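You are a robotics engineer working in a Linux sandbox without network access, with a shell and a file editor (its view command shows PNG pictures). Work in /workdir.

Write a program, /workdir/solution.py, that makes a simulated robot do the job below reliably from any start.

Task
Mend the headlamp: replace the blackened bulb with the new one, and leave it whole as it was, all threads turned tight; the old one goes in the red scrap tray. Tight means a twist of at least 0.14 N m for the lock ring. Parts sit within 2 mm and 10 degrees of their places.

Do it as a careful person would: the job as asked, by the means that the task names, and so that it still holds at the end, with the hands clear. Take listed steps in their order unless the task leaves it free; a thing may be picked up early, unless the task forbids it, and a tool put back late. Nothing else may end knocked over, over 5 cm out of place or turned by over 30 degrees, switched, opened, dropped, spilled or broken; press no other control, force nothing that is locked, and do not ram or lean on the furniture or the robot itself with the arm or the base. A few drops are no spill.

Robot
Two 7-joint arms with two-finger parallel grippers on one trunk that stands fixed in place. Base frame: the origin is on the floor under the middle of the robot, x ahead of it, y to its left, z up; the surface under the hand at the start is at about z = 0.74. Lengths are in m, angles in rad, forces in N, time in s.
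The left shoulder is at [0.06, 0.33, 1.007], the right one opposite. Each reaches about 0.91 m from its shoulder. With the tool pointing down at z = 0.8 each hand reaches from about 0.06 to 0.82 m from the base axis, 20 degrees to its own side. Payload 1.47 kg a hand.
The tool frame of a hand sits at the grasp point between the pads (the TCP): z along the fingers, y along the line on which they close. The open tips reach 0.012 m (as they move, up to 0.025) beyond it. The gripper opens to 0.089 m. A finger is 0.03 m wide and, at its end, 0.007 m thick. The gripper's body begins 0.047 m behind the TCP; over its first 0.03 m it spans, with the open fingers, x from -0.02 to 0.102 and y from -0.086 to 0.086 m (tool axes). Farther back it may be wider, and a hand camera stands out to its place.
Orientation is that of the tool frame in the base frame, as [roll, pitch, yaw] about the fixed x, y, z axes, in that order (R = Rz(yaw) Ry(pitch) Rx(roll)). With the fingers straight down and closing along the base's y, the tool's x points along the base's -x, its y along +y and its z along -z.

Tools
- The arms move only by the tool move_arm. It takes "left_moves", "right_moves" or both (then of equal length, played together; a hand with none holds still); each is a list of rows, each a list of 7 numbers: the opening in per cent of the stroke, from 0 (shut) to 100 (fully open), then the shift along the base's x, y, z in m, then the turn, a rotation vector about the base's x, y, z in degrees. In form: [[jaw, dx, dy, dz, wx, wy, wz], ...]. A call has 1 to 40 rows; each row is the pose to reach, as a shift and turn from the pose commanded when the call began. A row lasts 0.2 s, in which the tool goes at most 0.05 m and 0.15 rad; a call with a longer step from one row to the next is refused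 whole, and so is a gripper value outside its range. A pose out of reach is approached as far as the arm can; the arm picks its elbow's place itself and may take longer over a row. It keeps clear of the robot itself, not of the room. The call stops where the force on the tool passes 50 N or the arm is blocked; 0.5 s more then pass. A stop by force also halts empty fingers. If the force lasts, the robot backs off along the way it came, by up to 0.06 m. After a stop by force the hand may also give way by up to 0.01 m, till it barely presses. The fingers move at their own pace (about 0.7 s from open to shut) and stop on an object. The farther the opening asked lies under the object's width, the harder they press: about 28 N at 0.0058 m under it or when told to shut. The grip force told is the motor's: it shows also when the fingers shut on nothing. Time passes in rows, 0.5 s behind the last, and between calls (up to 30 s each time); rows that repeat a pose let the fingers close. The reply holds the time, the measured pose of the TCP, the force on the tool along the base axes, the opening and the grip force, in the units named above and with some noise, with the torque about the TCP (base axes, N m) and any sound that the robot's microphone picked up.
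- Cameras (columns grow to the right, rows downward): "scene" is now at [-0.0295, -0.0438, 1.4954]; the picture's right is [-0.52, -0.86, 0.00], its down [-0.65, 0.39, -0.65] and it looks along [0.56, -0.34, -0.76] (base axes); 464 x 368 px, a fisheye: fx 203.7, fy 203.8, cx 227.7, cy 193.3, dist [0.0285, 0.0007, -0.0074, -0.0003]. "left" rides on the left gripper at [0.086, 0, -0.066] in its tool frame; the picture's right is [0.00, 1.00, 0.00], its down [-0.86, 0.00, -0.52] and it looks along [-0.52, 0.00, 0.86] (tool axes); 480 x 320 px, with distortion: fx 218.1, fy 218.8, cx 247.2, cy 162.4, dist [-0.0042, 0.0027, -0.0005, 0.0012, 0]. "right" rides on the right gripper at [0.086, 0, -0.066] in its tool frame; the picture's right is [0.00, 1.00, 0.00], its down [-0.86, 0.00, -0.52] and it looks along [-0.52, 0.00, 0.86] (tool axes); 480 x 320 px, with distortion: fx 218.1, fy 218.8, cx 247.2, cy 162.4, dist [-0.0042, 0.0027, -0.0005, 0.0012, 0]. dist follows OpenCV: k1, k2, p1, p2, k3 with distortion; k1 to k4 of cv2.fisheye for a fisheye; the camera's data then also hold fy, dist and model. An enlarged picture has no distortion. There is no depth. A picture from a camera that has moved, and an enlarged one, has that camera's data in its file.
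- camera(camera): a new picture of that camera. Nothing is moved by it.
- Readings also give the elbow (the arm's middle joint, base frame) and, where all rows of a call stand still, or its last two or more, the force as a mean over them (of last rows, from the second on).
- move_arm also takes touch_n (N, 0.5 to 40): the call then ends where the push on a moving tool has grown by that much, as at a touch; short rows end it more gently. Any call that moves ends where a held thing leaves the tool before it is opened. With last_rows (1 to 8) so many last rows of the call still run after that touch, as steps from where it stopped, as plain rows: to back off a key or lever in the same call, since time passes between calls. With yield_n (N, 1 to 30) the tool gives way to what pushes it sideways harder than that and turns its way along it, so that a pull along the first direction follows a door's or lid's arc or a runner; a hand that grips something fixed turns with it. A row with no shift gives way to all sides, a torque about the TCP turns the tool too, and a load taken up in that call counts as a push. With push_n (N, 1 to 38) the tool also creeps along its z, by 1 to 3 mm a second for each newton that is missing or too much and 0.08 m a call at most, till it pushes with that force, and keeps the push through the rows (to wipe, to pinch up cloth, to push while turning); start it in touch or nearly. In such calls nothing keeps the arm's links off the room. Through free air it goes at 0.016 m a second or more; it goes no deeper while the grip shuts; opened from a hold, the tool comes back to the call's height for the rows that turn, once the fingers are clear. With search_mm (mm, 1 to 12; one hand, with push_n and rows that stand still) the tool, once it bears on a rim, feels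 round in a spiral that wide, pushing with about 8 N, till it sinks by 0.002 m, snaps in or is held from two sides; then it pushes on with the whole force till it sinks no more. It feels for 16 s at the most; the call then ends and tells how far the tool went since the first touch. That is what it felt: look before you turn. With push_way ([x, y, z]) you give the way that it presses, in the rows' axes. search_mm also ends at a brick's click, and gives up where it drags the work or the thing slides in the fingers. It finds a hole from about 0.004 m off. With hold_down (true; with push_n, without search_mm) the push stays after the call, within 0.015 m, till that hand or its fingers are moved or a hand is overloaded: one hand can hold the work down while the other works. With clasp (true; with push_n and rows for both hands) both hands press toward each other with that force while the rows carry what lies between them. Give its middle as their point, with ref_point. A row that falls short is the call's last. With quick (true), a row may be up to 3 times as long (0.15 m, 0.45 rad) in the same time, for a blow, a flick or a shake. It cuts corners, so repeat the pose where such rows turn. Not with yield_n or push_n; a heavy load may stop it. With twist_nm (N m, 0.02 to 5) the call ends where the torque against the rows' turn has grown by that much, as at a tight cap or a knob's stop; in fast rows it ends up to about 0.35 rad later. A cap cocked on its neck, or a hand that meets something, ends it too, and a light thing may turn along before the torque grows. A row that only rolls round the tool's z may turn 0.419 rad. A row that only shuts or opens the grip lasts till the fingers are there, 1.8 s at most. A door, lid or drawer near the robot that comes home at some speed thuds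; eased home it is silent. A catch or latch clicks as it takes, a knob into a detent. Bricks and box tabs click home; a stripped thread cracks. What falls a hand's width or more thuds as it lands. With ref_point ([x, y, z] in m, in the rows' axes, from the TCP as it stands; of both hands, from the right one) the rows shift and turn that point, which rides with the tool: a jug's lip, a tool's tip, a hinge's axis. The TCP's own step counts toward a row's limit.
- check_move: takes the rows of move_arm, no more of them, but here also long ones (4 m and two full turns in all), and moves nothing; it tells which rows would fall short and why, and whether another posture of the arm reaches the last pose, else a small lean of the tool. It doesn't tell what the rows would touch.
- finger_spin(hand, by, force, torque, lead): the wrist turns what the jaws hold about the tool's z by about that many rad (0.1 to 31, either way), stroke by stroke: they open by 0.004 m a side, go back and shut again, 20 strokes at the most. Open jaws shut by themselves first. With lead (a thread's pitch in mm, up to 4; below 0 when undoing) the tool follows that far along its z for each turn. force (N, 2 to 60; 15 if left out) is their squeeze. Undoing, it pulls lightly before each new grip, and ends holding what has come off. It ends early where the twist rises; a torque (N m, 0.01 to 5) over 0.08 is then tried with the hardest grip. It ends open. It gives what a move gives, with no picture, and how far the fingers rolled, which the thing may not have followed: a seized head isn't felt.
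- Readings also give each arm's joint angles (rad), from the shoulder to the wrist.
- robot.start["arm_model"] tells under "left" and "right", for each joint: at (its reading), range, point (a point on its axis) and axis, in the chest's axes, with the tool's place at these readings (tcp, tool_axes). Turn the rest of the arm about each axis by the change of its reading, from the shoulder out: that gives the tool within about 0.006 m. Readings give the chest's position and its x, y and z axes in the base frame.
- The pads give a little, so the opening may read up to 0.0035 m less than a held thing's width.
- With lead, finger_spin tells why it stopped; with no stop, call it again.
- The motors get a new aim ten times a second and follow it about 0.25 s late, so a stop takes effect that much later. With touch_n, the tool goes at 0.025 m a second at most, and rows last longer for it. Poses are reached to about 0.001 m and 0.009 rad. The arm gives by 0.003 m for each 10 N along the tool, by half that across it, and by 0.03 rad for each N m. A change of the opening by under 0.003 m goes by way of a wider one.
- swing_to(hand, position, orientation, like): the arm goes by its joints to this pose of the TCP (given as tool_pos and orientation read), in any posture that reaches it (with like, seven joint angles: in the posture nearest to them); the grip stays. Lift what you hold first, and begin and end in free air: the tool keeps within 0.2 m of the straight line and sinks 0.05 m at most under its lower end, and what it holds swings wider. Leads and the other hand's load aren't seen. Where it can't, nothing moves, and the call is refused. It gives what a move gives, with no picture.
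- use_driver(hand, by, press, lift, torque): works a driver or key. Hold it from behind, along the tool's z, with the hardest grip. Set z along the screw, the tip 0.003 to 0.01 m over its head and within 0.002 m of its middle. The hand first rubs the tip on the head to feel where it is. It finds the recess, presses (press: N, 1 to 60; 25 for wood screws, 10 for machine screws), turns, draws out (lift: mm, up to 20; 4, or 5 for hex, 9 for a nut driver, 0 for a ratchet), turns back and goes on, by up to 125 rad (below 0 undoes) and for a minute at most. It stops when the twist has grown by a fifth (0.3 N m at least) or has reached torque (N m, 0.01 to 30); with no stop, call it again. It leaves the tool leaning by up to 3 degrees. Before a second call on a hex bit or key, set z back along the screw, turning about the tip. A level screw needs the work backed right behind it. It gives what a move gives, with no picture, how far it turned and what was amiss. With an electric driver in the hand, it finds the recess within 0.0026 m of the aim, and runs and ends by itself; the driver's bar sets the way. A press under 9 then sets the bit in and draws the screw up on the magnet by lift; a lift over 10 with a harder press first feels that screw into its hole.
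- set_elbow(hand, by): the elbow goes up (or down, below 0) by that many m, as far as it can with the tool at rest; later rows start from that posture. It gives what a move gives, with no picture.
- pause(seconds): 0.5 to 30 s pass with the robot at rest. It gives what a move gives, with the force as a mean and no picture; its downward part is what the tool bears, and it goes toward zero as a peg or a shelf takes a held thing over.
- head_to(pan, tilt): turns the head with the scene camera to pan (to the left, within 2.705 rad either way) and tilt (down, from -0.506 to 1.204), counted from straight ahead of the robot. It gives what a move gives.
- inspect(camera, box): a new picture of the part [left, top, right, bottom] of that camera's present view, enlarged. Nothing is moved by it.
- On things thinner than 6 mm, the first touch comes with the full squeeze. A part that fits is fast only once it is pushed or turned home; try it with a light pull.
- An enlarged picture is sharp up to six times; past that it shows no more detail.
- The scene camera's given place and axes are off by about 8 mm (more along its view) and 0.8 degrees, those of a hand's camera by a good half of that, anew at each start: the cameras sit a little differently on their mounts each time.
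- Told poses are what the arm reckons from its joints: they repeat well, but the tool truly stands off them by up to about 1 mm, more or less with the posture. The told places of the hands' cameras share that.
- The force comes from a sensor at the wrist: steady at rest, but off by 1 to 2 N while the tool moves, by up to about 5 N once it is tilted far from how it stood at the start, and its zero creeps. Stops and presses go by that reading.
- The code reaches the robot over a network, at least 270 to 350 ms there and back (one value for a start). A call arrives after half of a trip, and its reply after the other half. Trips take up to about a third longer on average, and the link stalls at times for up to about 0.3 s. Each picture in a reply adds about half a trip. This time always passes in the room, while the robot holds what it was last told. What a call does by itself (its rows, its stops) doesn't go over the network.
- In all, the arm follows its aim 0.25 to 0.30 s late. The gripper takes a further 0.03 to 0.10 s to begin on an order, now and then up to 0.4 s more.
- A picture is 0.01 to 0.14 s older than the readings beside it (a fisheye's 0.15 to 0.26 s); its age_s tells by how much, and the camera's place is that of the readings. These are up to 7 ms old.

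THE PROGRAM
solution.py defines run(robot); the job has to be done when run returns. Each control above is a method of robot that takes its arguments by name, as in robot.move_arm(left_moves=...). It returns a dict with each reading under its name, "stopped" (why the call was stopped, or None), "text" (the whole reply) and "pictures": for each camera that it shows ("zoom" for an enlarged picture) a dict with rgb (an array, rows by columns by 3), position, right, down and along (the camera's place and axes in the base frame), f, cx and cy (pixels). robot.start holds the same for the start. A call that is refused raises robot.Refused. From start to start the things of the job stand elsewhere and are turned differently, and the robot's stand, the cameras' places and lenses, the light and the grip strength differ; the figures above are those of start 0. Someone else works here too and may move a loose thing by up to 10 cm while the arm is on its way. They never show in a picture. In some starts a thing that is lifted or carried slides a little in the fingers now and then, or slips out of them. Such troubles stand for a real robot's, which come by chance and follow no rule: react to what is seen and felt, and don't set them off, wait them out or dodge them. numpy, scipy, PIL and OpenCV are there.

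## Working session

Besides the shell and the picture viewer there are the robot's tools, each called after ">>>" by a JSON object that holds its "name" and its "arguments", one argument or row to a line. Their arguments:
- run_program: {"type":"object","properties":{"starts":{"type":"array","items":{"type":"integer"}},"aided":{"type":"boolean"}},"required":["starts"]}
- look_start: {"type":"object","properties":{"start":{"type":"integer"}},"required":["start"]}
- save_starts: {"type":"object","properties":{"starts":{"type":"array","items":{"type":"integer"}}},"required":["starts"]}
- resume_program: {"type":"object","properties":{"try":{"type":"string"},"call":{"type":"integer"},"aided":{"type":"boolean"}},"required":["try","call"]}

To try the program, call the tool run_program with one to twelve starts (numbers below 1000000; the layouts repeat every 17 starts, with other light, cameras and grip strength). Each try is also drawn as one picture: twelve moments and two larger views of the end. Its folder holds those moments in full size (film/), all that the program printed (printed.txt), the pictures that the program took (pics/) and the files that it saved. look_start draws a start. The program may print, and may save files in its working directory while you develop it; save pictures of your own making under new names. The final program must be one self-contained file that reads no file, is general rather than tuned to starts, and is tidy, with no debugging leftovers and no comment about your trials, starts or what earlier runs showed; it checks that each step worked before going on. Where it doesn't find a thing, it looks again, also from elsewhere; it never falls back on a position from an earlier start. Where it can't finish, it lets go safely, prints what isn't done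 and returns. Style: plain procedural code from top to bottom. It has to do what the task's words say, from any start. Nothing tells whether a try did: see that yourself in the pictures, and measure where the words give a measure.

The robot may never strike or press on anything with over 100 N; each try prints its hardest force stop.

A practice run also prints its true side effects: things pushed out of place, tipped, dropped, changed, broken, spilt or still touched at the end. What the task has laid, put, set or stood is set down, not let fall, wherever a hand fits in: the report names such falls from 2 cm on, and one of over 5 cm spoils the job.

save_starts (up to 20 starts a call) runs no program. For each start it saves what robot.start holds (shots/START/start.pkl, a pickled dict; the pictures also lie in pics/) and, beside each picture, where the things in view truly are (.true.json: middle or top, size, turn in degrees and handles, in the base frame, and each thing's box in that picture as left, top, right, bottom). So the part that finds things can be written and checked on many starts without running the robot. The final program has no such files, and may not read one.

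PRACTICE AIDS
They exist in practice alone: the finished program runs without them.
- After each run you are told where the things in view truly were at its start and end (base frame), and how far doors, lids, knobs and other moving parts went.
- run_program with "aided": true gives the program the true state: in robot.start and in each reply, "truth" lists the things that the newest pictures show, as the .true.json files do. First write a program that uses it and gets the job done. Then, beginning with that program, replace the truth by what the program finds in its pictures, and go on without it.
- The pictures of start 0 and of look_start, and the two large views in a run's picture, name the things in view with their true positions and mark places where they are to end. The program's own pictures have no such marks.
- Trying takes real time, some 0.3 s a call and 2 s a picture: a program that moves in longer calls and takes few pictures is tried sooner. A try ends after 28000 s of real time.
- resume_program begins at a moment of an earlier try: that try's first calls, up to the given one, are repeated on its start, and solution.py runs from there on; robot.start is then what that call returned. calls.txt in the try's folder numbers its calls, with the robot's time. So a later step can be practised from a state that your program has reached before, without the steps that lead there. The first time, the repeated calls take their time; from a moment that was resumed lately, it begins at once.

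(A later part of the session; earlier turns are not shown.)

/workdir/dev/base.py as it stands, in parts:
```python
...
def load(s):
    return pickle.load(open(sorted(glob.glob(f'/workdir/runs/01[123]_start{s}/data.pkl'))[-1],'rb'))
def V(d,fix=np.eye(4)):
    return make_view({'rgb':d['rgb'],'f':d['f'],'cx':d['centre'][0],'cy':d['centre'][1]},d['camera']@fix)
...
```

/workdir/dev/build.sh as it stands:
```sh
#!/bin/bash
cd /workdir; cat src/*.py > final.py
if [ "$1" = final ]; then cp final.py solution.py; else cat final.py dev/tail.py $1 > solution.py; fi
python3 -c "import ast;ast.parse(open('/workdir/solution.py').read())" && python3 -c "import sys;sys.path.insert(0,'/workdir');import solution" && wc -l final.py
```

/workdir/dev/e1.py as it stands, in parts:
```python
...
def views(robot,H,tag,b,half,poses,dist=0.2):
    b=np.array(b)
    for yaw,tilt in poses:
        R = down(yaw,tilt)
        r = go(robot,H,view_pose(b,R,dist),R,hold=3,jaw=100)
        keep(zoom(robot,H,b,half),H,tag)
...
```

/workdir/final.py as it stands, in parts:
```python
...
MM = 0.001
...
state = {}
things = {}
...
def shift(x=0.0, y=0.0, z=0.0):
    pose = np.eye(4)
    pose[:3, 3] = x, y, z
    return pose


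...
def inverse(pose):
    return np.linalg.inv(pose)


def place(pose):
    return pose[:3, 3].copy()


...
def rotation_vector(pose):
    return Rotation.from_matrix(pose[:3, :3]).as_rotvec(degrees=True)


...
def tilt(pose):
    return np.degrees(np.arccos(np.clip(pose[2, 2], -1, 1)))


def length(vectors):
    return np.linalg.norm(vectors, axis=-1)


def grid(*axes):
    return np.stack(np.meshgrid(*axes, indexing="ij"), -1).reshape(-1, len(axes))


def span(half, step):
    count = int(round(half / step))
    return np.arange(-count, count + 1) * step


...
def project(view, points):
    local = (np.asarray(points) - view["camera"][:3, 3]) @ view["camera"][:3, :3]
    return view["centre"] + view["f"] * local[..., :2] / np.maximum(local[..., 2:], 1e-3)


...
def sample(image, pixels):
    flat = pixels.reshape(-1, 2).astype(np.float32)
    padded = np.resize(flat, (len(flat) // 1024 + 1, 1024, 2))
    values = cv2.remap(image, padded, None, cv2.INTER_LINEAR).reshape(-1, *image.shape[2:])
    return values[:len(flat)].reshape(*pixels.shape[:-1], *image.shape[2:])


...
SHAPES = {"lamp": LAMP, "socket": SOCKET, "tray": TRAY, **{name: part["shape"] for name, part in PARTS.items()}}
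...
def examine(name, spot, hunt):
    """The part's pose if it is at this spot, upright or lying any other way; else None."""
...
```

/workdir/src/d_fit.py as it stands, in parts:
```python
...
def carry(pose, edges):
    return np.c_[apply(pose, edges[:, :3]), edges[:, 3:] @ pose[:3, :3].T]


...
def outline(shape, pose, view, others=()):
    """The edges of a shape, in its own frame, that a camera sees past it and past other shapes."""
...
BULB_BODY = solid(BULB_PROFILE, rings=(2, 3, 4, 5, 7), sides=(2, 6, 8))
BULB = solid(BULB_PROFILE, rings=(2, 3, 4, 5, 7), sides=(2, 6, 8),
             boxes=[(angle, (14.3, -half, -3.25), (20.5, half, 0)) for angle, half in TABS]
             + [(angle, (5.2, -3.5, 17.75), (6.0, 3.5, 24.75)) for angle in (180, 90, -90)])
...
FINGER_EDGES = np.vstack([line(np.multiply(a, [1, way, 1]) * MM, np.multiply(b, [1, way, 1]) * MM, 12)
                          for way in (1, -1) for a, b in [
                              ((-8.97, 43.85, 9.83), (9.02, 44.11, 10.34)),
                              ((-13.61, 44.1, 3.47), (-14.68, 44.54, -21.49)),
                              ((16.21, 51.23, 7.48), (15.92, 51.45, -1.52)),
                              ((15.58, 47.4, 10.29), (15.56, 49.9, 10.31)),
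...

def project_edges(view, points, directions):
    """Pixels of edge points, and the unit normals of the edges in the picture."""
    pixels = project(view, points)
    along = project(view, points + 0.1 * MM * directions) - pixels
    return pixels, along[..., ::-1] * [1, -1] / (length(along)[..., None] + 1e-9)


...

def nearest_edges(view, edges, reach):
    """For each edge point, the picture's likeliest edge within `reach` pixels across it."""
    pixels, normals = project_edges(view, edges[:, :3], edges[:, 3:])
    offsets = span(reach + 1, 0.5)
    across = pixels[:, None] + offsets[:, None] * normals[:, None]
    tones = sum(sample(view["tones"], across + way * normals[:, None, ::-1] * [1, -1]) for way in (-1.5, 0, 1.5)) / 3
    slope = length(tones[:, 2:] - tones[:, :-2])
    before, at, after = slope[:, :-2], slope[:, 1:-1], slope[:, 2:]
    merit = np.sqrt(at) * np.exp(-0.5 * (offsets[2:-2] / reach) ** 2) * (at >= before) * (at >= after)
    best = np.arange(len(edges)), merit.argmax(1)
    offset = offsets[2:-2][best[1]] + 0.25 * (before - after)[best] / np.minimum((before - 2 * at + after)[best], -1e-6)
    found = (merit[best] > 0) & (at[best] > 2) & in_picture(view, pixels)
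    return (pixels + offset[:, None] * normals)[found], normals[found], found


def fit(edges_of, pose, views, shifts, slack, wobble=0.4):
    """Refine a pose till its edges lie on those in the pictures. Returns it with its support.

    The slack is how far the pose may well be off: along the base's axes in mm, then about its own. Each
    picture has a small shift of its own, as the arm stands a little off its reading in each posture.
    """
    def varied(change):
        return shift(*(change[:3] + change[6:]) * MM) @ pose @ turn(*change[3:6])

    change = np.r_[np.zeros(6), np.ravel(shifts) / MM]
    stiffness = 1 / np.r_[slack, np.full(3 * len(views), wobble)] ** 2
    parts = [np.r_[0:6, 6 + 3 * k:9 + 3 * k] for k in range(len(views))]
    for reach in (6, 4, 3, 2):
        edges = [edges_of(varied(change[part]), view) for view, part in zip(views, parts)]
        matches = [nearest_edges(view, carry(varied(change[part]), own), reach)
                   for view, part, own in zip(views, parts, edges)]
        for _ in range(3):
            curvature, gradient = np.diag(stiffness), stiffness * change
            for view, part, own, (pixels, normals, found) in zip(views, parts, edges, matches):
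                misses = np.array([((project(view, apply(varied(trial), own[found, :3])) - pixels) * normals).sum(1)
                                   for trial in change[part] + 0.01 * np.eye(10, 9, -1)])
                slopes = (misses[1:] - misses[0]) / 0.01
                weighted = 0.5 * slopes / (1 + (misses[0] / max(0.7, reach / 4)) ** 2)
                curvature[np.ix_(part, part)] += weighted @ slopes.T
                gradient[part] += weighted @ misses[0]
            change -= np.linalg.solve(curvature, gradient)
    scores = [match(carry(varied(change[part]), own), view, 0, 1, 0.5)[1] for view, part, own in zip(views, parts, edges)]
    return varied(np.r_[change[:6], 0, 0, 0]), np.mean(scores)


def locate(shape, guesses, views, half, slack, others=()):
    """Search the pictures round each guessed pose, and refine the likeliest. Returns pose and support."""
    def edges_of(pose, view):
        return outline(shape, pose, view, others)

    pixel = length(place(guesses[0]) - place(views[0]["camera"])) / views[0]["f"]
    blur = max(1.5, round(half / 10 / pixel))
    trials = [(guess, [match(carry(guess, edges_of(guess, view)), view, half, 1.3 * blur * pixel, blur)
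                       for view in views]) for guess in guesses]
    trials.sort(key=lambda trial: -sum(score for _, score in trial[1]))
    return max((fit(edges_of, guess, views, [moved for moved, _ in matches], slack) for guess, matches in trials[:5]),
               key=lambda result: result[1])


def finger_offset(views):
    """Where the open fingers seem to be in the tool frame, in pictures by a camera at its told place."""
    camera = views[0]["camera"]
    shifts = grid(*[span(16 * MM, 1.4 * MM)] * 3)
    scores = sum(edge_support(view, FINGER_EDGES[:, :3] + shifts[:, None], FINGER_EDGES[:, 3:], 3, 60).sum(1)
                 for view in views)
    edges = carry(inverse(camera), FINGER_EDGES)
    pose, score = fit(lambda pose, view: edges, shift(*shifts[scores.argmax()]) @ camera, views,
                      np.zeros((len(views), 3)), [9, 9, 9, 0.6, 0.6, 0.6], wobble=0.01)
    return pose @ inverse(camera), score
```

View /tmp/m.png

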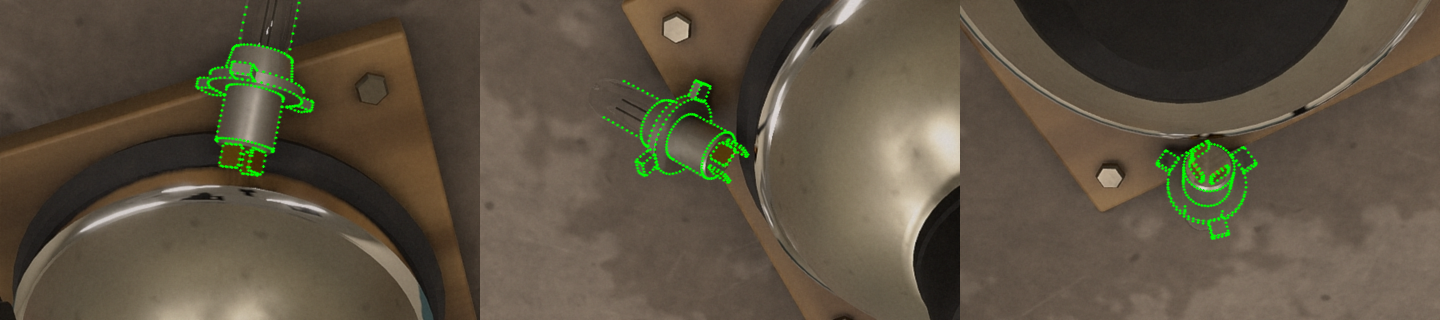

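```bash
cd /workdir && python3 - <<'E'
def sub(f,a,b):
    s=open(f).read(); assert s.count(a)==1,(f,a,s.count(a)); open(f,'w').write(s.replace(a,b))
def block(f,a,b,new):
    s=open(f).read(); i=s.index(a); j=s.index(b,i) if b else len(s); open(f,'w').write(s[:i]+new+s[j:])
f='src/d_fit.py'
block(f,'def project_edges','def nearest_edges','''def project_edges(view, edges):
    """Pixels of edge points, and the unit normals of the edges in the picture."""
    pixels = project(view, edges[..., :3])
    along = project(view, edges[..., :3] + 0.1 * MM * edges[..., 3:]) - pixels
    return pixels, along[..., ::-1] * [1, -1] / (length(along)[..., None] + 1e-9)


def edge_support(view, pixels, normals, blur, contrast=12):
    """How well the picture has edges with these normals at these pixels, -1 to 1. Few points count for less."""
    if blur not in view["gradients"]:
        tones = cv2.GaussianBlur(view["tones"], (0, 0), blur)
        gx, gy = cv2.Sobel(tones, -1, 1, 0) / 8, cv2.Sobel(tones, -1, 0, 1) / 8
        tensor = np.dstack([(gx * gx).mean(2), (gx * gy).mean(2), (gy * gy).mean(2)])
        view["gradients"][blur] = tensor * np.float32(2 * np.pi * (1 + blur ** 2))
    xx, xy, yy = np.moveaxis(sample(view["gradients"][blur], pixels), -1, 0)
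    x, y = np.moveaxis(normals.astype(np.float32), -1, 0)
    across = xx * x ** 2 + xy * (2 * x * y) + yy * y ** 2
    surplus = np.sqrt(np.maximum(across, 0)) - np.sqrt(np.maximum(xx + yy - across, 0))
    return np.tanh(surplus / contrast).sum(-1) / max(pixels.shape[-2], 100)


def match(edges_of, pose, views, half, slack):
    """The shift of a pose at which all pictures together support its edges best, and that support."""
    pixel = length(place(pose) - place(views[0]["camera"])) / views[0]["f"]
    blur = max(1.5, round(half / 14 / pixel))
    steps = span(half / pixel, 1.3 * blur)
    shifts = grid(steps, steps, steps) * pixel
    total = -0.002 * ((shifts / MM / slack[:3]) ** 2).sum(1)
    for view in views:
        pixels, normals = project_edges(view, carry(pose, edges_of(pose, view)))
        scores = edge_support(view, pixels + grid(steps, steps)[:, None, ::-1], normals, blur)
        offsets = project(view, place(pose) + shifts) - project(view, place(pose))
        total += sample(scores.reshape(len(steps), -1), (offsets - steps[0]) / (1.3 * blur))
    return shifts[total.argmax()], total.max()


''')
sub(f,'project_edges(view, edges[:, :3], edges[:, 3:])\n    offsets','project_edges(view, edges)\n    offsets')
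sub(f,'def fit(edges_of, pose, views, shifts, slack, wobble=0.4):\n    """Refine a pose till','def fit(edges_of, pose, views, moved, slack, wobble=0.4):\n    """Refine a pose, first moved by a shift, till')
sub(f,' till its edges lie on those in the pictures. Returns it with its support.\n\n    The slack',' till its edges lie on those in the pictures.\n\n    Returns it with its support. The slack')
sub(f,'change = np.r_[np.zeros(6), np.ravel(shifts) / MM]','change = np.r_[moved / MM, np.zeros(3 + 3 * len(views))]')
sub(f,'''    scores = [match(carry(varied(change[part]), own), view, 0, 1, 0.5)[1] for view, part, own in zip(views, parts, edges)]
''','''    scores = [edge_support(view, *project_edges(view, carry(varied(change[part]), own)), 0.5)
              for view, part, own in zip(views, parts, edges)]
''')
block(f,'    pixel = length(place(guesses[0])','def finger_offset','''    trials = sorted(((guess, *match(edges_of, guess, views, half, slack)) for guess in guesses), key=lambda t: -t[2])
    return max((fit(edges_of, guess, views, moved, slack) for guess, moved, _ in trials[:5]), key=lambda r: r[1])


''')
block(f,'def finger_offset',None,'''def finger_offset(views):
    """Where the open fingers seem to be in the tool frame, in pictures by a camera at its told place."""
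    camera = views[0]["camera"]
    shifts = grid(*[span(16 * MM, 1.4 * MM)] * 3, [0], [0], [0])
    scores = sum(edge_support(view, *project_edges(view, FINGER_EDGES + shifts[:, None]), 3, 60) for view in views)
    edges = carry(inverse(camera), FINGER_EDGES)
    pose, support = fit(lambda pose, view: edges, shift(*shifts[scores.argmax(), :3]) @ camera, views,
                        np.zeros(3), [9, 9, 9, 0.6, 0.6, 0.6], wobble=0.01)
    return pose @ inverse(camera), support
''')
E
dev/build.sh
cat > dev/regress.py <<'E'
import sys; sys.path.insert(0,'/workdir/dev')
from base import *
for R in sys.argv[1:]:
  for f in sorted(glob.glob(f'/workdir/runs/{R}/fit_*.pkl')):
    D=pickle.load(open(f,'rb')); sh={'body':BULB_BODY,'bulb':BULB}.get(D['shape']) or SHAPES[D['shape']]
    if D['sup']<0.3: continue
    oth=[(SHAPES[s] if isinstance(s,str) else s,p) for s,p in D['others'] if s is not None]
    t=time.time(); p,s=locate(sh,D['guesses'],[V(v) for v in D['views']],D['half'],D['slack'],oth)
    d=length(place(p)-place(D['pose']))*1000; a=length(rotation_vector(p@inverse(D['pose'])))
    print(R,f[-16:-4],len(D['guesses']),len(D['views']),'%.2f->%.2f d %.2f a %.1f %.1fs'%(D['sup'],s,d,a,time.time()-t),'<<<' if d>0.3 or abs(s-D['sup'])>0.03 else '')
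E
python3 dev/regress.py 021_start9 > /tmp/r1.txt & python3 dev/regress.py 021_start14 021_start3 > /tmp/r2.txt; wait; cat /tmp/r1.txt; grep '<<<' /tmp/r2.txt; wc -l /tmp/r2.txt
```

```text
1293 final.py
021_start9 fit_028_boot 1 3 0.67->0.59 d 1.24 a 0.5 0.1s <<<
021_start9 fit_048_body 232 3 0.47->0.47 d 0.01 a 0.0 7.3s 
021_start9 fit_048_bulb 60 3 0.49->0.50 d 0.00 a 0.0 4.5s 
021_start9 fit_054_boot 1 1 0.69->0.70 d 0.00 a 0.0 0.1s 
021_start9 fit_064_boot 1 1 0.70->0.71 d 0.01 a 0.0 0.1s 
021_start9 fit_078_boot 1 3 0.67->0.67 d 0.01 a 0.0 0.2s 
021_start9 fit_084_ring 1 1 0.52->0.53 d 0.01 a 0.0 0.1s 
021_start9 fit_107_ring 1 1 0.69->0.70 d 0.01 a 0.0 0.1s 
021_start9 fit_119_ring 1 3 0.86->0.86 d 0.02 a 0.0 0.2s 
021_start9 fit_128_body 1 3 0.58->0.59 d 1.34 a 0.4 0.3s <<<
021_start9 fit_128_bulb 60 3 0.61->0.61 d 0.01 a 0.1 6.3s 
021_start9 fit_140_bulb 1 1 0.60->0.60 d 0.01 a 0.1 0.2s 
021_start9 fit_152_bulb 1 1 0.64->0.64 d 0.00 a 0.0 0.2s 
021_start9 fit_165_body 255 3 0.52->0.53 d 0.14 a 1.1 11.5s 
021_start9 fit_165_bulb 60 3 0.56->0.56 d 0.01 a 0.0 6.6s 
021_start9 fit_174_bulb 1 1 0.58->0.58 d 0.00 a 0.0 0.2s 
021_start9 fit_185_bulb 1 1 0.55->0.55 d 0.04 a 0.1 0.2s 
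021_start9 fit_198_body 232 3 0.34->0.27 d 1.31 a 3.3 10.1s <<<
021_start9 fit_198_bulb 60 3 0.50->0.50 d 0.01 a 0.0 5.7s 
021_start9 fit_201_bulb 1 1 0.51->0.51 d 0.00 a 0.0 0.2s 
021_start9 fit_211_body 232 3 0.30->0.40 d 4.25 a 2.1 10.3s <<<
021_start9 fit_211_bulb 60 3 0.50->0.49 d 0.03 a 0.3 6.8s 
021_start9 fit_214_bulb 1 1 0.49->0.50 d 0.00 a 0.0 0.2s 
021_start9 fit_224_body 232 3 0.37->0.41 d 2.92 a 0.2 11.3s <<<
021_start9 fit_224_bulb 60 3 0.49->0.50 d 0.01 a 0.0 6.8s 
021_start9 fit_227_bulb 1 1 0.49->0.49 d 0.00 a 0.0 0.2s 
021_start9 fit_237_bulb 1 1 0.45->0.46 d 0.06 a 0.1 0.2s 
021_start9 t_238_socket 1 1 0.77->0.77 d 0.01 a 0.0 0.1s 
021_start9 fit_255_body 1 3 0.52->0.52 d 0.07 a 0.0 0.2s 
021_start9 fit_255_bulb 60 3 0.52->0.52 d 0.00 a 0.0 6.7s 
021_start9 fit_258_bulb 1 1 0.60->0.60 d 0.00 a 0.0 0.2s 
021_start9 fit_266_bulb 1 1 0.46->0.47 d 0.13 a 0.6 0.2s 
021_start9 t_267_socket 1 1 0.62->0.62 d 0.00 a 0.0 0.1s 
021_start9 fit_283_body 1 3 0.55->0.55 d 0.06 a 0.2 0.3s 
021_start9 fit_283_bulb 60 3 0.58->0.58 d 0.04 a 0.1 6.3s 
021_start9 fit_286_ring 1 1 0.72->0.73 d 0.01 a 0.0 0.1s 
021_start9 fit_296_ring 1 1 0.71->0.72 d 0.00 a 0.0 0.1s 
021_start9 fit_333_ring 1 3 0.68->0.70 d 0.40 a 0.9 0.2s <<<
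021_start9 fit_336_boot 1 1 0.69->0.70 d 0.00 a 0.0 0.1s 
021_start9 fit_346_boot 1 1 0.65->0.67 d 0.01 a 0.1 0.1s 
021_start9 fit_367_boot 1 3 0.67->0.67 d 0.00 a 0.0 0.2s 
021_start14 fit_126_body 1 3 0.57->0.59 d 1.05 a 0.4 0.3s <<<
021_start14 fit_173_bulb 1 1 0.33->0.57 d 1.84 a 1.8 0.2s <<<
021_start3 fit_123_body 1 3 0.57->0.58 d 0.39 a 0.7 0.2s <<<
021_start3 fit_150_bulb 1 1 0.62->0.49 d 2.18 a 2.8 0.2s <<<
021_start3 fit_199_body 1 3 0.56->0.56 d 1.31 a 0.2 0.3s <<<
021_start3 fit_258_ring 293 3 0.55->0.16 d 5.16 a 46.3 9.2s <<<
47 /tmp/r2.txt
```

```bash
cd /workdir && cat > /tmp/t2.py <<'E'
import sys; sys.path.insert(0,'/workdir/dev')
from base import *
ims=[]
for f in ['021_start9/fit_028_boot','021_start3/fit_150_bulb','021_start14/fit_173_bulb','021_start9/fit_333_ring']:
    D=pickle.load(open(f'/workdir/runs/{f}.pkl','rb')); sh={'body':BULB_BODY,'bulb':BULB}.get(D['shape']) or SHAPES[D['shape']]
    oth=[(SHAPES[s] if isinstance(s,str) else s,p) for s,p in D['others'] if s is not None]; vs=[V(v) for v in D['views']]
    print(f,'guess',place(D['guesses'][0])*1000,'old',place(D['pose'])*1000,D['sup'])
    G=D['guesses']
    if len(vs)==1: G=[shift(z=-k*MM)@G[0] for k in (0,3,6,9)]
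    eo=lambda pose,view: outline(sh,pose,view,oth)
    for g in G:
        m,sc=match(eo,g,vs,0.006 if len(vs)==1 else D['half'],D['slack']); p,s=fit(eo,g,vs,m,D['slack']); print('  ',m*1000,round(sc,2),place(p)*1000,round(s,2),end=' | ')
        for it in range(2):
            m,sc=match(eo,p,vs,0.003,D['slack']); p,s=fit(eo,p,vs,m,D['slack']); print(place(p)*1000,round(s,2),end=' | ')
        print()
E
python3 /tmp/t2.py
```

```text
021_start9/fit_028_boot guess [665.  49. 824.] old [660.105  49.432 833.101] 0.6671789262393869
   [-6.069  0.    14.161] 1.93 [660.075  49.239 834.328] 0.59 | [660.099  49.431 833.101] 0.67 | [660.102  49.431 833.104] 0.67 | 
021_start3/fit_150_bulb guess [ 662.768 -214.062  822.759] old [ 662.866 -214.323  822.947] 0.6151399241626955
   [ 0.    -0.689  0.   ] 0.55 [ 662.866 -214.32   822.93 ] 0.62 | [ 662.872 -214.323  822.934] 0.62 | [ 662.865 -214.323  822.967] 0.62 | 
   [0. 0. 0.] 0.5 [ 662.866 -214.319  822.905] 0.62 | [ 662.868 -214.317  822.945] 0.62 | [ 662.868 -214.322  822.936] 0.62 | 
   [0. 0. 0.] 0.38 [ 662.869 -214.333  822.881] 0.62 | [ 662.866 -214.316  822.93 ] 0.62 | [ 662.866 -214.321  822.95 ] 0.62 | 
   [-0.741  0.    -1.482] 0.29 [ 663.017 -215.007  819.852] 0.47 | [ 663.034 -214.991  820.359] 0.49 | [ 663.031 -214.933  820.568] 0.49 | 
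021_start14/fit_173_bulb guess [659.874 -50.795 910.559] old [658.437 -49.493 908.012] 0.32950305918292716
   [ 0.     0.694 -4.86 ] 0.31 [659.359 -50.229 906.6  ] 0.57 | [659.383 -50.227 906.549] 0.57 | [659.366 -50.228 906.563] 0.57 | 
   [-3.532  1.413  2.119] 0.36 [659.334 -50.22  906.615] 0.57 | [659.393 -50.229 906.543] 0.57 | [659.378 -50.232 906.551] 0.57 | 
   [ 4.311  0.    -3.593] 0.35 [659.422 -50.213 906.52 ] 0.57 | [659.39  -50.229 906.538] 0.57 | [659.382 -50.223 906.552] 0.57 | 
   [0.    0.731 4.385] 0.28 [659.41  -50.238 906.482] 0.57 | [659.379 -50.211 906.559] 0.57 | [659.371 -50.223 906.567] 0.57 | 
021_start9/fit_333_ring guess [660.624  50.56  856.202] old [659.845  49.724 857.861] 0.6846072848195858
   [0. 0. 0.] 2.18 [660.004  49.526 857.549] 0.7 | [659.998  49.516 857.544] 0.7 | [660.     49.514 857.535] 0.7 | 
```

```bash
cd /workdir && python3 - <<'E'
f='src/d_fit.py'; s=open(f).read()
a='''    return max((fit(edges_of, guess, views, moved, slack) for guess, moved, _ in trials[:5]), key=lambda r: r[1])
'''
b='''    fits = [fit(edges_of, guess, views, moved, slack) for guess, moved, _ in trials[:5]]
    fits += [fit(edges_of, pose, views, match(edges_of, pose, views, 3 * MM, slack)[0], slack) for pose, _ in fits]
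    return max(fits, key=lambda result: result[1])
'''
assert a in s; open(f,'w').write(s.replace(a,b))
E
dev/build.sh; python3 - <<'E'
import sys; sys.path.insert(0,'/workdir/dev')
import base
from base import *
things['lamp']=things['socket']=shift(0.6596,-0.05,0.853)
state['held']=None
_r=recognise
def rec(*a):
    x=_r(*a); print(len(a[1]),place(x[0]),tilt(x[0]),x[1]); return x
base.recognise=rec
for f in ['043','085']:
    D=pickle.load(open(f'/workdir/runs/021_start0/fit_{f}_body.pkl','rb'))
    vs=[V(d) for d in D['views']]; spot=place(D['guesses'][0]@shift(z=0.021))
    base.views_round=lambda *a:(vs,spot)
    t=time.time(); p=examine('new bulb',spot,True); print(spot,p is not None,time.time()-t)
for s in range(17,34):
    try: D=load(s)
    except Exception as e: continue
    print(s,'cal %.2f'%finger_offset([V(dict(d,camera=D['mount']['left'])) for d in D['fingers']])[1],end='; ')
E
```

```text
1295 final.py
195 [ 0.565 -0.005  0.771] 52.08707665909258 0.46037972
[ 0.581 -0.011  0.784] True 9.713048219680786
179 [ 0.565 -0.004  0.77 ] 52.0063968701566 0.43508938
[ 0.581 -0.012  0.781] True 9.34350872039795
17 cal 0.49; 18 cal 0.49; 19 cal 0.47; 20 cal 0.49; 21 cal 0.50; 22 cal 0.49; 23 cal 0.47; 24 cal 0.49; 25 cal 0.49; 26 cal 0.49; 27 cal 0.49; 28 cal 0.46; 29 cal 0.49; 30 cal 0.48; 31 cal 0.49; 32 cal 0.49; 33 cal 0.47; 
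```

>>> {"name": "run_program", "arguments": {
  "starts": [0,3,13,1,2,5]
}}

```text
start 0: the program ran to its end; ended at 653 s after 227 calls; force stops 0; side effects: none; picture: runs/027_start0/film.png
truly, at the start (base frame, m): new bulb middle [0.558, -0.003, 0.764], turned 21.0 degrees; rubber boot middle [0.66, -0.05, 0.859], turned -90.0 degrees; scrap top [0.66, -0.32, 0.744], turned -90.0 degrees; yellow marked input gear middle [0.34, 0.09, 0.748], turned -102.0 degrees
truly, at the end (base frame, m): new bulb middle [0.558, -0.003, 0.764], turned 21.0 degrees; lock ring middle [0.47, 0.1, 0.747], turned -70.0 degrees; rubber boot middle [0.48, -0.139, 0.766], turned -90.0 degrees; blackened bulb middle [0.649, -0.317, 0.755], turned -28.0 degrees; scrap top [0.66, -0.32, 0.744], turned -90.0 degrees; red scrap tray middle [0.66, -0.32, 0.755], turned -90.0 degrees
Setback: there is no way to take hold of the new bulb
Setback: there is no way to take hold of the new bulb
Setback: there is no way to take hold of the new bulb
Setback: there is no way to take hold of the new bulb
Setback: there is no way to take hold of the new bulb
Setback: there is no way to take hold of the new bulb
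Setback: there is no way to take hold of the new bulb
Setback: there is no way to take hold of the new bulb
Stopped, as too many setbacks with the new bulb. Not done: new bulb into the socket, lock ring on and tight, boot on.

start 3: the program ran to its end; ended at 1155 s after 480 calls; force stops 0; side effects: none; picture: runs/027_start3/film.png
truly, at the start (base frame, m): new bulb middle [0.707, 0.18, 0.775], turned 56.0 degrees; rubber boot middle [0.66, 0.05, 0.859], turned -90.0 degrees; scrap top [0.66, -0.22, 0.744], turned -90.0 degrees; yellow marked input gear middle [0.34, 0.19, 0.748], turned -102.0 degrees; red scrap tray middle [0.66, -0.22, 0.755], turned -90.0 degrees; bulb block middle [0.7, 0.3, 0.765], turned -90.0 degrees
truly, at the end (base frame, m): new bulb middle [0.657, 0.05, 0.842], turned -89.0 degrees; rubber boot middle [0.66, 0.05, 0.859], turned -84.0 degrees; blackened bulb middle [0.661, -0.222, 0.756], turned -146.0 degrees; scrap top [0.66, -0.22, 0.744], turned -90.0 degrees; yellow marked input gear middle [0.34, 0.19, 0.748], turned -102.0 degrees; bulb block middle [0.7, 0.3, 0.765], turned -90.0 degrees
Setback: the boot does not stay on
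Setback: the boot does not stay on
Setback: the boot does not stay on
Setback: the boot does not stay on
The lamp is mended; the lock ring was turned to 0.21 N m.

start 13: the program ran to its end; ended at 1169 s after 490 calls; force stops 0; side effects: none; picture: runs/027_start13/film.png
truly, at the start (base frame, m): new bulb middle [0.633, 0.107, 0.775], turned 171.0 degrees; rubber boot middle [0.66, 0.0, 0.859], turned -90.0 degrees; scrap top [0.66, -0.27, 0.744], turned -90.0 degrees; yellow marked input gear middle [0.34, 0.14, 0.748], turned -102.0 degrees; red scrap tray middle [0.66, -0.27, 0.755], turned -90.0 degrees
truly, at the end (base frame, m): new bulb middle [0.657, 0.0, 0.842], turned -89.0 degrees; rubber boot middle [0.66, 0.0, 0.859], turned -85.0 degrees; blackened bulb middle [0.663, -0.276, 0.762], turned -29.0 degrees; scrap top [0.66, -0.27, 0.744], turned -90.0 degrees; red scrap tray middle [0.66, -0.27, 0.755], turned -90.0 degrees
Setback: the boot does not stay on
Setback: the boot does not stay on
Setback: the boot does not stay on
Setback: the boot does not stay on
Setback: the boot does not stay on
The lamp is mended; the lock ring was turned to 0.23 N m.

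start 1: the program ran to its end; ended at 1372 s after 577 calls; force stops 0; side effects: none; picture: runs/027_start1/film.png
truly, at the start (base frame, m): new bulb middle [0.677, 0.079, 0.775], turned 91.0 degrees; rubber boot middle [0.66, -0.05, 0.859], turned -90.0 degrees; scrap top [0.66, -0.32, 0.744], turned -90.0 degrees; yellow marked input gear middle [0.34, 0.09, 0.748], turned -102.0 degrees
truly, at the end (base frame, m): new bulb middle [0.657, -0.05, 0.842], turned -90.0 degrees; lock ring middle [0.66, -0.05, 0.85], turned -93.0 degrees; rubber boot middle [0.461, -0.069, 0.766], turned -90.0 degrees; blackened bulb middle [0.654, -0.317, 0.755], turned -27.0 degrees; scrap top [0.66, -0.32, 0.744], turned -90.0 degrees; red scrap tray middle [0.66, -0.32, 0.755], turned -90.0 degrees
Setback: the boot does not stay on
Setback: the boot does not stay on
Setback: the boot does not stay on
Setback: the boot does not stay on
Setback: the boot does not stay on
Setback: the boot does not stay on
Setback: the boot does not stay on
Setback: the boot does not stay on
Stopped, as too many setbacks with the boot. Not done: boot on.

start 2: the program ran to its end; ended at 1350 s after 575 calls; force stops 0; side effects: none; picture: runs/027_start2/film.png
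truly, at the start (base frame, m): new bulb middle [0.669, 0.068, 0.775], turned 134.0 degrees; rubber boot middle [0.66, -0.05, 0.859], turned -90.0 degrees; scrap top [0.66, -0.32, 0.744], turned -90.0 degrees; yellow marked input gear middle [0.34, 0.09, 0.748], turned -102.0 degrees; bulb block middle [0.7, 0.2, 0.765], turned -90.0 degrees; red scrap tray middle [0.66, -0.32, 0.755], turned -90.0 degrees
truly, at the end (base frame, m): new bulb middle [0.657, -0.05, 0.842], turned -90.0 degrees; lock ring middle [0.66, -0.05, 0.85], turned -99.0 degrees; rubber boot middle [0.5, -0.169, 0.766], turned -94.0 degrees; blackened bulb middle [0.651, -0.313, 0.755], turned -28.0 degrees; scrap top [0.66, -0.32, 0.744], turned -90.0 degrees; red scrap tray middle [0.66, -0.32, 0.755], turned -90.0 degrees
Setback: the boot does not stay on
Setback: the boot does not stay on
Setback: the boot does not stay on
Setback: the boot does not stay on
Setback: the boot does not stay on
Setback: the boot does not stay on
Setback: the boot does not stay on
Setback: the boot does not stay on
Stopped, as too many setbacks with the boot. Not done: boot on.

start 5: the program ran to its end; ended at 938 s after 398 calls; force stops 0; side effects: none; picture: runs/027_start5/film.png
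truly, at the start (base frame, m): new bulb middle [0.704, 0.083, 0.775], turned 157.0 degrees; rubber boot middle [0.66, -0.05, 0.859], turned -90.0 degrees; scrap top [0.66, -0.32, 0.744], turned -90.0 degrees; yellow marked input gear middle [0.34, 0.09, 0.748], turned -102.0 degrees; bulb block middle [0.7, 0.2, 0.765], turned -90.0 degrees
truly, at the end (base frame, m): new bulb middle [0.657, -0.05, 0.842], turned -90.0 degrees; rubber boot middle [0.66, -0.05, 0.859], turned -89.0 degrees; blackened bulb middle [0.655, -0.318, 0.755], turned -30.0 degrees; scrap top [0.66, -0.32, 0.744], turned -90.0 degrees; red scrap tray middle [0.66, -0.32, 0.755], turned -90.0 degrees
Setback: the boot does not stay on
Setback: the boot does not stay on
The lamp is mended; the lock ring was turned to 0.23 N m.
```

```bash
cd /workdir && grep -n -A22 'lower left 4\|lower right 4' runs/027_start5/log.txt | cut -c1-220 | tail -90; grep -c snap runs/027_start*/log.txt
```

```text
273- 557.7 c226   over 3.1
274- 557.7 c226 > tighten right 0.006666666666666667
275- 571.3 c227     r 40 {'push_n': 4, 'twist_nm': 0.08} [659.2 -49.6 867.1] tilt 1.0@93 yaw 46.3 q3 -33 q7 147 roll 339 st 597 w 54.7 F [ 1.2 -1.   2.9] Mz 0.030   
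276- 571.3 c227 > wind_back right -1
277- 572.8 c228     r 2  [658.7 -49.2 864.9] tilt 1.0@93 yaw 46.3 q3 -33 q7 147 roll 339 st 596 w 66.7 F [ 0.   0.1 -0.1] Mz 0.000   
278- 581.4 c229     r 39  [658.7 -48.4 864.4] tilt 1.1@23 yaw -8.9 q3 22 q7 -138 roll 34 st 600 w 66.7 F [-0.1  0.2  0.1] Mz 0.000   
279- 582.9 c230     r 3  [658.9 -49.2 866. ] tilt 0.1@-99 yaw -9.1 q3 22 q7 -138 roll 34 st 595 w 66.7 F [0.1 0.3 0.2] Mz 0.010   
280- 584.9 c231     r 2  [659.  -49.1 866. ] tilt 0.1@-99 yaw -9.1 q3 22 q7 -138 roll 34 st 595 w 54.7 F [0.1 0.1 0.2] Mz 0.010   
281- 595.4 c232     r 40 {'push_n': 4, 'twist_nm': 0.08} [660.  -49.2 864.5] tilt 0.2@27 yaw 154.3 q3 -12 q7 46 roll 231 st 597 w 54.7 F [-2.  -0.2  3.1] Mz 0.040   
282- 600.2 c233     r 20 {'push_n': 4, 'twist_nm': 0.08} [659.4 -49.9 863.7] tilt 0.2@-35 yaw 55.4 q3 -28 q7 139 roll 330 st 595 w 54.7 F [-2.8 -0.7  4.1] Mz 0.030   
283- 600.2 c233 > wind_back right -1
284- 602.1 c234     r 2  [659.4 -49.9 863.7] tilt 0.1@-35 yaw 55.4 q3 -28 q7 139 roll 330 st 595 w 66.7 F [ 0.   0.4 -0.1] Mz 0.000   
285- 610.6 c235     r 38  [658.8 -49.1 861. ] tilt 0.1@-171 yaw -7.6 q3 26 q7 -137 roll 33 st 594 w 66.7 F [0.3 0.2 0. ] Mz 0.000   
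286- 612.1 c236     r 3  [659.7 -49.  862.9] tilt 0.2@178 yaw -7.7 q3 26 q7 -137 roll 33 st 594 w 66.7 F [ 0.   0.  -0.2] Mz 0.000   
287- 613.8 c237     r 2  [660.4 -49.1 863.9] tilt 0.1@-98 yaw -7.8 q3 26 q7 -137 roll 33 st 596 w 54.7 F [ 3.   1.  -0.3] Mz 0.030   
288- 616.1 c238     r 40 {'push_n': 4, 'twist_nm': 0.08} [660.2 -49.7 863.6] tilt 0.1@-129 yaw -38.6 q3 21 q7 -108 roll 64 st 595 w 54.7 F [0.9 0.6 0.2] Mz -0.110 stopped in row 8 (right hand): the torque grew by the amo
289- 617.8 c239     r 4  [660.2 -49.7 863.6] tilt 0.1@178 yaw -41.0 q3 21 q7 -106 roll 66 st 595 w 54.7 F [0.4 0.5 0.1] Mz 0.110   
290- 619.1 c240     r 0 {'seconds': 0.5} [660.2 -49.7 863.6] tilt 0.1@-131 yaw -41.0 q3 21 q7 -106 roll 66 st 595 w 54.7 F [ 0.3  0.3 -0.1] Mz 0.060   
--
360: 719.3 c301 > lower right 4
361- 721.8 c302     r 3  [660.6 -48.  945.5] tilt 0.6@111 yaw -119.6 q3 7 q7 -33 roll 145 st 616 w 29.7 F [ 0.2  0.5 -0.2] Mz 0.000   
362- 724.6 c303     r 9 {'touch_n': 6} [659.5 -47.8 906.6] tilt 0.6@111 yaw -119.6 q3 7 q7 -32 roll 145 st 605 w 29.7 F [ 0.1  0.4 -0.2] Mz 0.000   
363- 726.1 c304     r 3  [659.6 -48.9 906.6] tilt 0.6@111 yaw -119.6 q3 7 q7 -32 roll 145 st 604 w 29.7 F [0.1 0.4 0. ] Mz -0.010   
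364- 730.8 c305     r 23 {'touch_n': 4} [659.9 -48.5 891.3] tilt 0.5@72 yaw -119.1 q3 7 q7 -33 roll 144 st 603 w 29.7 F [ 0.   0.2 -1.6] Mz -0.010 stopped in row 19 (right hand): the force on the tool changed by as much 
365- 730.8 c305   over -0.2
366- 730.8 c305 > press right 12
367- 732.6 c306     r 5 {'push_n': 12, 'push_way': [0, 0, -1]} [659.9 -48.5 891.3] tilt 0.5@72 yaw -119.1 q3 7 q7 -33 roll 144 st 603 w 29.7 F [-6.7 -3.3 12.2] Mz 0.000   
368- 732.6 c306   text 
369- 732.6 c306 > press right -3
370- 734.5 c307     r 5 {'push_n': 3, 'push_way': [0, 0, 1]} [660.3 -48.1 895.8] tilt 0.6@70 yaw -119.1 q3 7 q7 -33 roll 144 st 605 w 29.7 F [ 0.   0.2 -0.1] Mz -0.010  heard: pop 
371- 734.5 c307   text 
372- 736.9 c308     r 8  [659.2 -47.7 948.6] tilt 0.5@87 yaw -119.7 q3 8 q7 -33 roll 145 st 617 w 29.7 F [ 0.2  0.3 -0.1] Mz 0.000   
373- 736.9 c308 > recover right
374- 738.7 c309     r 3  [644.6 -54.9 948.5] tilt 0.5@113 yaw -119.7 q3 8 q7 -32 roll 145 st 601 w 29.7 F [ 0.2  0.3 -0.3] Mz -0.010   
375- 741.8 c310     r 11  [ 440.9 -191.3  938.8] tilt 0.7@84 yaw -139.6 q3 5 q7 -21 roll 160 st 376 w 29.7 F [ 0.   0.5 -0.2] Mz -0.010   
376- 743.8 c311     r 6  [ 500.7 -169.   858. ] tilt 0.3@131 yaw -139.5 q3 6 q7 -19 roll 160 st 405 w 29.7 F [ 0.3  0.2 -0.1] Mz 0.000   
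377- 743.8 c311 > measure_in_hand right
378- 743.8 c312 LOCATE boot 4 1 [ 500.3 -169.4  797.7] tilt 0.3@-146 yaw -19.9 sup 0.68 moved [ 0.  -0.1  0. ] [-0.1 -0.1 -0. ] 0.5s
379- 743.8 c312   in hand [  0.6  -0.2 -60.3] tilt 0.4@40 yaw 119.6
380- 743.8 c312 > lower right
381- 746.3 c313     r 3  [ 500.4 -169.8  854.4] tilt 0.3@111 yaw -139.6 q3 5 q7 -19 roll 160 st 404 w 29.7 F [ 0.   0.3 -0.3] Mz 0.000   
382- 749.1 c314     r 9 {'touch_n': 5} [ 500.1 -169.2  815.6] tilt 0.6@62 yaw -139.6 q3 5 q7 -18 roll 160 st 398 w 29.7 F [ 0.2  0.1 -0.4] Mz 0.010   
--
416: 803.9 c339 > lower right 4
417- 806.4 c340     r 3  [659.3 -48.6 945.6] tilt 0.4@167 yaw -119.5 q3 10 q7 -32 roll 145 st 613 w 29.7 F [0.2 0.3 0. ] Mz 0.000   
418- 809.2 c341     r 9 {'touch_n': 6} [660.1 -48.1 906.8] tilt 0.4@167 yaw -119.5 q3 10 q7 -32 roll 145 st 604 w 29.7 F [ 0.4  0.3 -0.2] Mz 0.000   
419- 810.7 c342     r 3  [659.1 -49.3 906.6] tilt 0.2@68 yaw -119.5 q3 10 q7 -32 roll 145 st 604 w 29.7 F [ 0.4  0.2 -0.2] Mz 0.000   
420- 815.5 c343     r 23 {'touch_n': 4} [659.5 -48.4 891.7] tilt 0.4@103 yaw -119.5 q3 10 q7 -31 roll 145 st 601 w 29.7 F [-0.5 -0.8 -0.4] Mz -0.010 stopped in row 19 (right hand): the force on the tool changed by as muc
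421- 815.5 c343   over 0.1
422- 815.5 c343 > press right 12
423- 817.3 c344     r 5 {'push_n': 12, 'push_way': [0, 0, -1]} [659.5 -48.4 891.6] tilt 0.5@126 yaw -119.5 q3 10 q7 -31 roll 145 st 600 w 29.7 F [-6.2 -3.8 12.8] Mz -0.040   
424- 817.3 c344   text 
425- 817.3 c344 > press right -3
426- 819.1 c345     r 5 {'push_n': 3, 'push_way': [0, 0, 1]} [659.9 -48.3 896.6] tilt 0.8@121 yaw -119.5 q3 10 q7 -31 roll 145 st 602 w 29.7 F [ 0.4  0.1 -0.3] Mz -0.010  heard: pop 
427- 819.1 c345   text 
428- 821.6 c346     r 8  [659.1 -48.2 949.5] tilt 0.2@66 yaw -119.5 q3 10 q7 -32 roll 145 st 617 w 29.7 F [ 0.1  0.1 -0.1] Mz -0.010   
429- 821.6 c346 > recover right
430- 823.8 c347     r 3  [636.1 -59.2 958.2] tilt 0.2@66 yaw -119.5 q3 11 q7 -32 roll 145 st 595 w 29.7 F [ 0.3 -0.1 -0.3] Mz 0.000   
431- 826.8 c348     r 11  [ 426.  -197.   958.8] tilt 0.2@131 yaw -139.3 q3 8 q7 -23 roll 159 st 371 w 29.7 F [ 0.2  0.  -0.3] Mz -0.010   
432- 829.0 c349     r 7  [ 500.2 -169.4  858.3] tilt 0.4@155 yaw -139.7 q3 9 q7 -19 roll 160 st 403 w 29.7 F [ 0.2  0.  -0.4] Mz 0.010   
433- 829.0 c349 > measure_in_hand right
434- 829.0 c350 LOCATE boot 4 1 [ 500.  -169.5  797.9] tilt 0.5@-110 yaw -20.2 sup 0.68 moved [-0.1  0.2  0. ] [ 0.3  0.1 -0.1] 0.5s
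435- 829.0 c350   in hand [  0.4  -0.5 -60.4] tilt 0.6@69 yaw 119.5
436- 829.0 c350 > lower right
437- 831.6 c351     r 3  [ 500.2 -169.3  854.2] tilt 0.7@121 yaw -139.7 q3 9 q7 -18 roll 160 st 403 w 29.7 F [ 0.5  0.  -0.1] Mz 0.000   
438- 834.4 c352     r 9 {'touch_n': 5} [ 500.3 -169.4  815.7] tilt 0.8@113 yaw -139.2 q3 8 q7 -17 roll 159 st 396 w 29.7 F [ 0.3 -0.1 -0.2] Mz -0.010   
--
472: 888.9 c377 > lower right 4
473- 891.4 c378     r 3  [659.5 -49.8 946.6] tilt 0.2@68 yaw -120.2 q3 12 q7 -31 roll 145 st 616 w 29.7 F [0.4 0.1 0. ] Mz 0.000   
474- 894.2 c379     r 9 {'touch_n': 6} [659.1 -49.2 907.8] tilt 0.2@68 yaw -120.2 q3 12 q7 -30 roll 145 st 605 w 29.7 F [ 0.3  0.  -0.1] Mz -0.010   
475- 895.6 c380     r 3  [659.2 -49.1 907.9] tilt 0.2@68 yaw -120.2 q3 12 q7 -30 roll 145 st 605 w 29.7 F [ 0.5  0.  -0.1] Mz 0.000   
476- 900.4 c381     r 23 {'touch_n': 4} [659.  -49.6 892.7] tilt 0.2@68 yaw -120.2 q3 12 q7 -30 roll 145 st 601 w 29.7 F [ 1.2  0.3 -0.7] Mz 0.000 stopped in row 20 (right hand): the force on the tool changed by as much 
477- 900.4 c381   over 0.0
478- 900.4 c381 > press right 12
479- 902.2 c382     r 5 {'push_n': 12, 'push_way': [0, 0, -1]} [659.  -49.6 892.7] tilt 0.1@-159 yaw -120.3 q3 12 q7 -30 roll 145 st 600 w 29.7 F [-3.6 -2.8 12.6] Mz 0.000   
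480- 902.2 c382   text 
481- 902.2 c382 > press right -3
482- 904.1 c383     r 5 {'push_n': 3, 'push_way': [0, 0, 1]} [658.9 -49.6 892.7] tilt 0.1@118 yaw -120.3 q3 12 q7 -30 roll 145 st 600 w 29.7 F [ 5.2  2.1 -5.6] Mz -0.030   
483- 904.1 c383   text 
484- 904.1 c383 > press right 1
485- 906.0 c384     r 5 {'push_n': 1, 'push_way': [0, 0, -1]} [658.9 -49.6 892.7] tilt 0.1@118 yaw -120.3 q3 12 q7 -30 roll 145 st 600 w 29.7 F [2.8 0.4 3. ] Mz -0.010   
486- 906.0 c384   text 
487- 906.0 c384 > release right
488- 907.6 c385     r 2  [658.9 -49.5 890.8] tilt 0.1@118 yaw -120.3 q3 12 q7 -30 roll 145 st 600 w 46.5 F [0.1 0.2 0.1] Mz 0.000   
489- 909.9 c386     r 7  [658.3 -49.8 931.1] tilt 0.1@118 yaw -120.3 q3 12 q7 -30 roll 145 st 609 w 46.5 F [0.4 0.2 0. ] Mz 0.000   
490- 909.9 c386 > find boot
491- 909.9 c386 > examine boot False
492- 911.8 c387     r 4  [629.1 -63.6 970.2] tilt 0.1@118 yaw -120.3 q3 13 q7 -31 roll 145 st 591 w 46.5 F [0.1 0.2 0.3] Mz -0.010   
493- 916.5 c388     r 19  [636.  -83.2 971.6] tilt 18.1@-154 yaw 145.0 q3 -0 q7 57 roll 238 st 509 w 46.5 F [0.2 0.2 0.3] Mz -0.020   
494- 917.9 c389     r 3  [646.7 -78.8 963.6] tilt 18.0@-155 yaw 145.0 q3 -0 q7 57 roll 238 st 518 w 46.5 F [-0.1 -0.1  0.2] Mz -0.010   
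runs/027_start0/log.txt:0
runs/027_start1/log.txt:8
runs/027_start13/log.txt:6
runs/027_start2/log.txt:8
runs/027_start3/log.txt:5
runs/027_start5/log.txt:3
```

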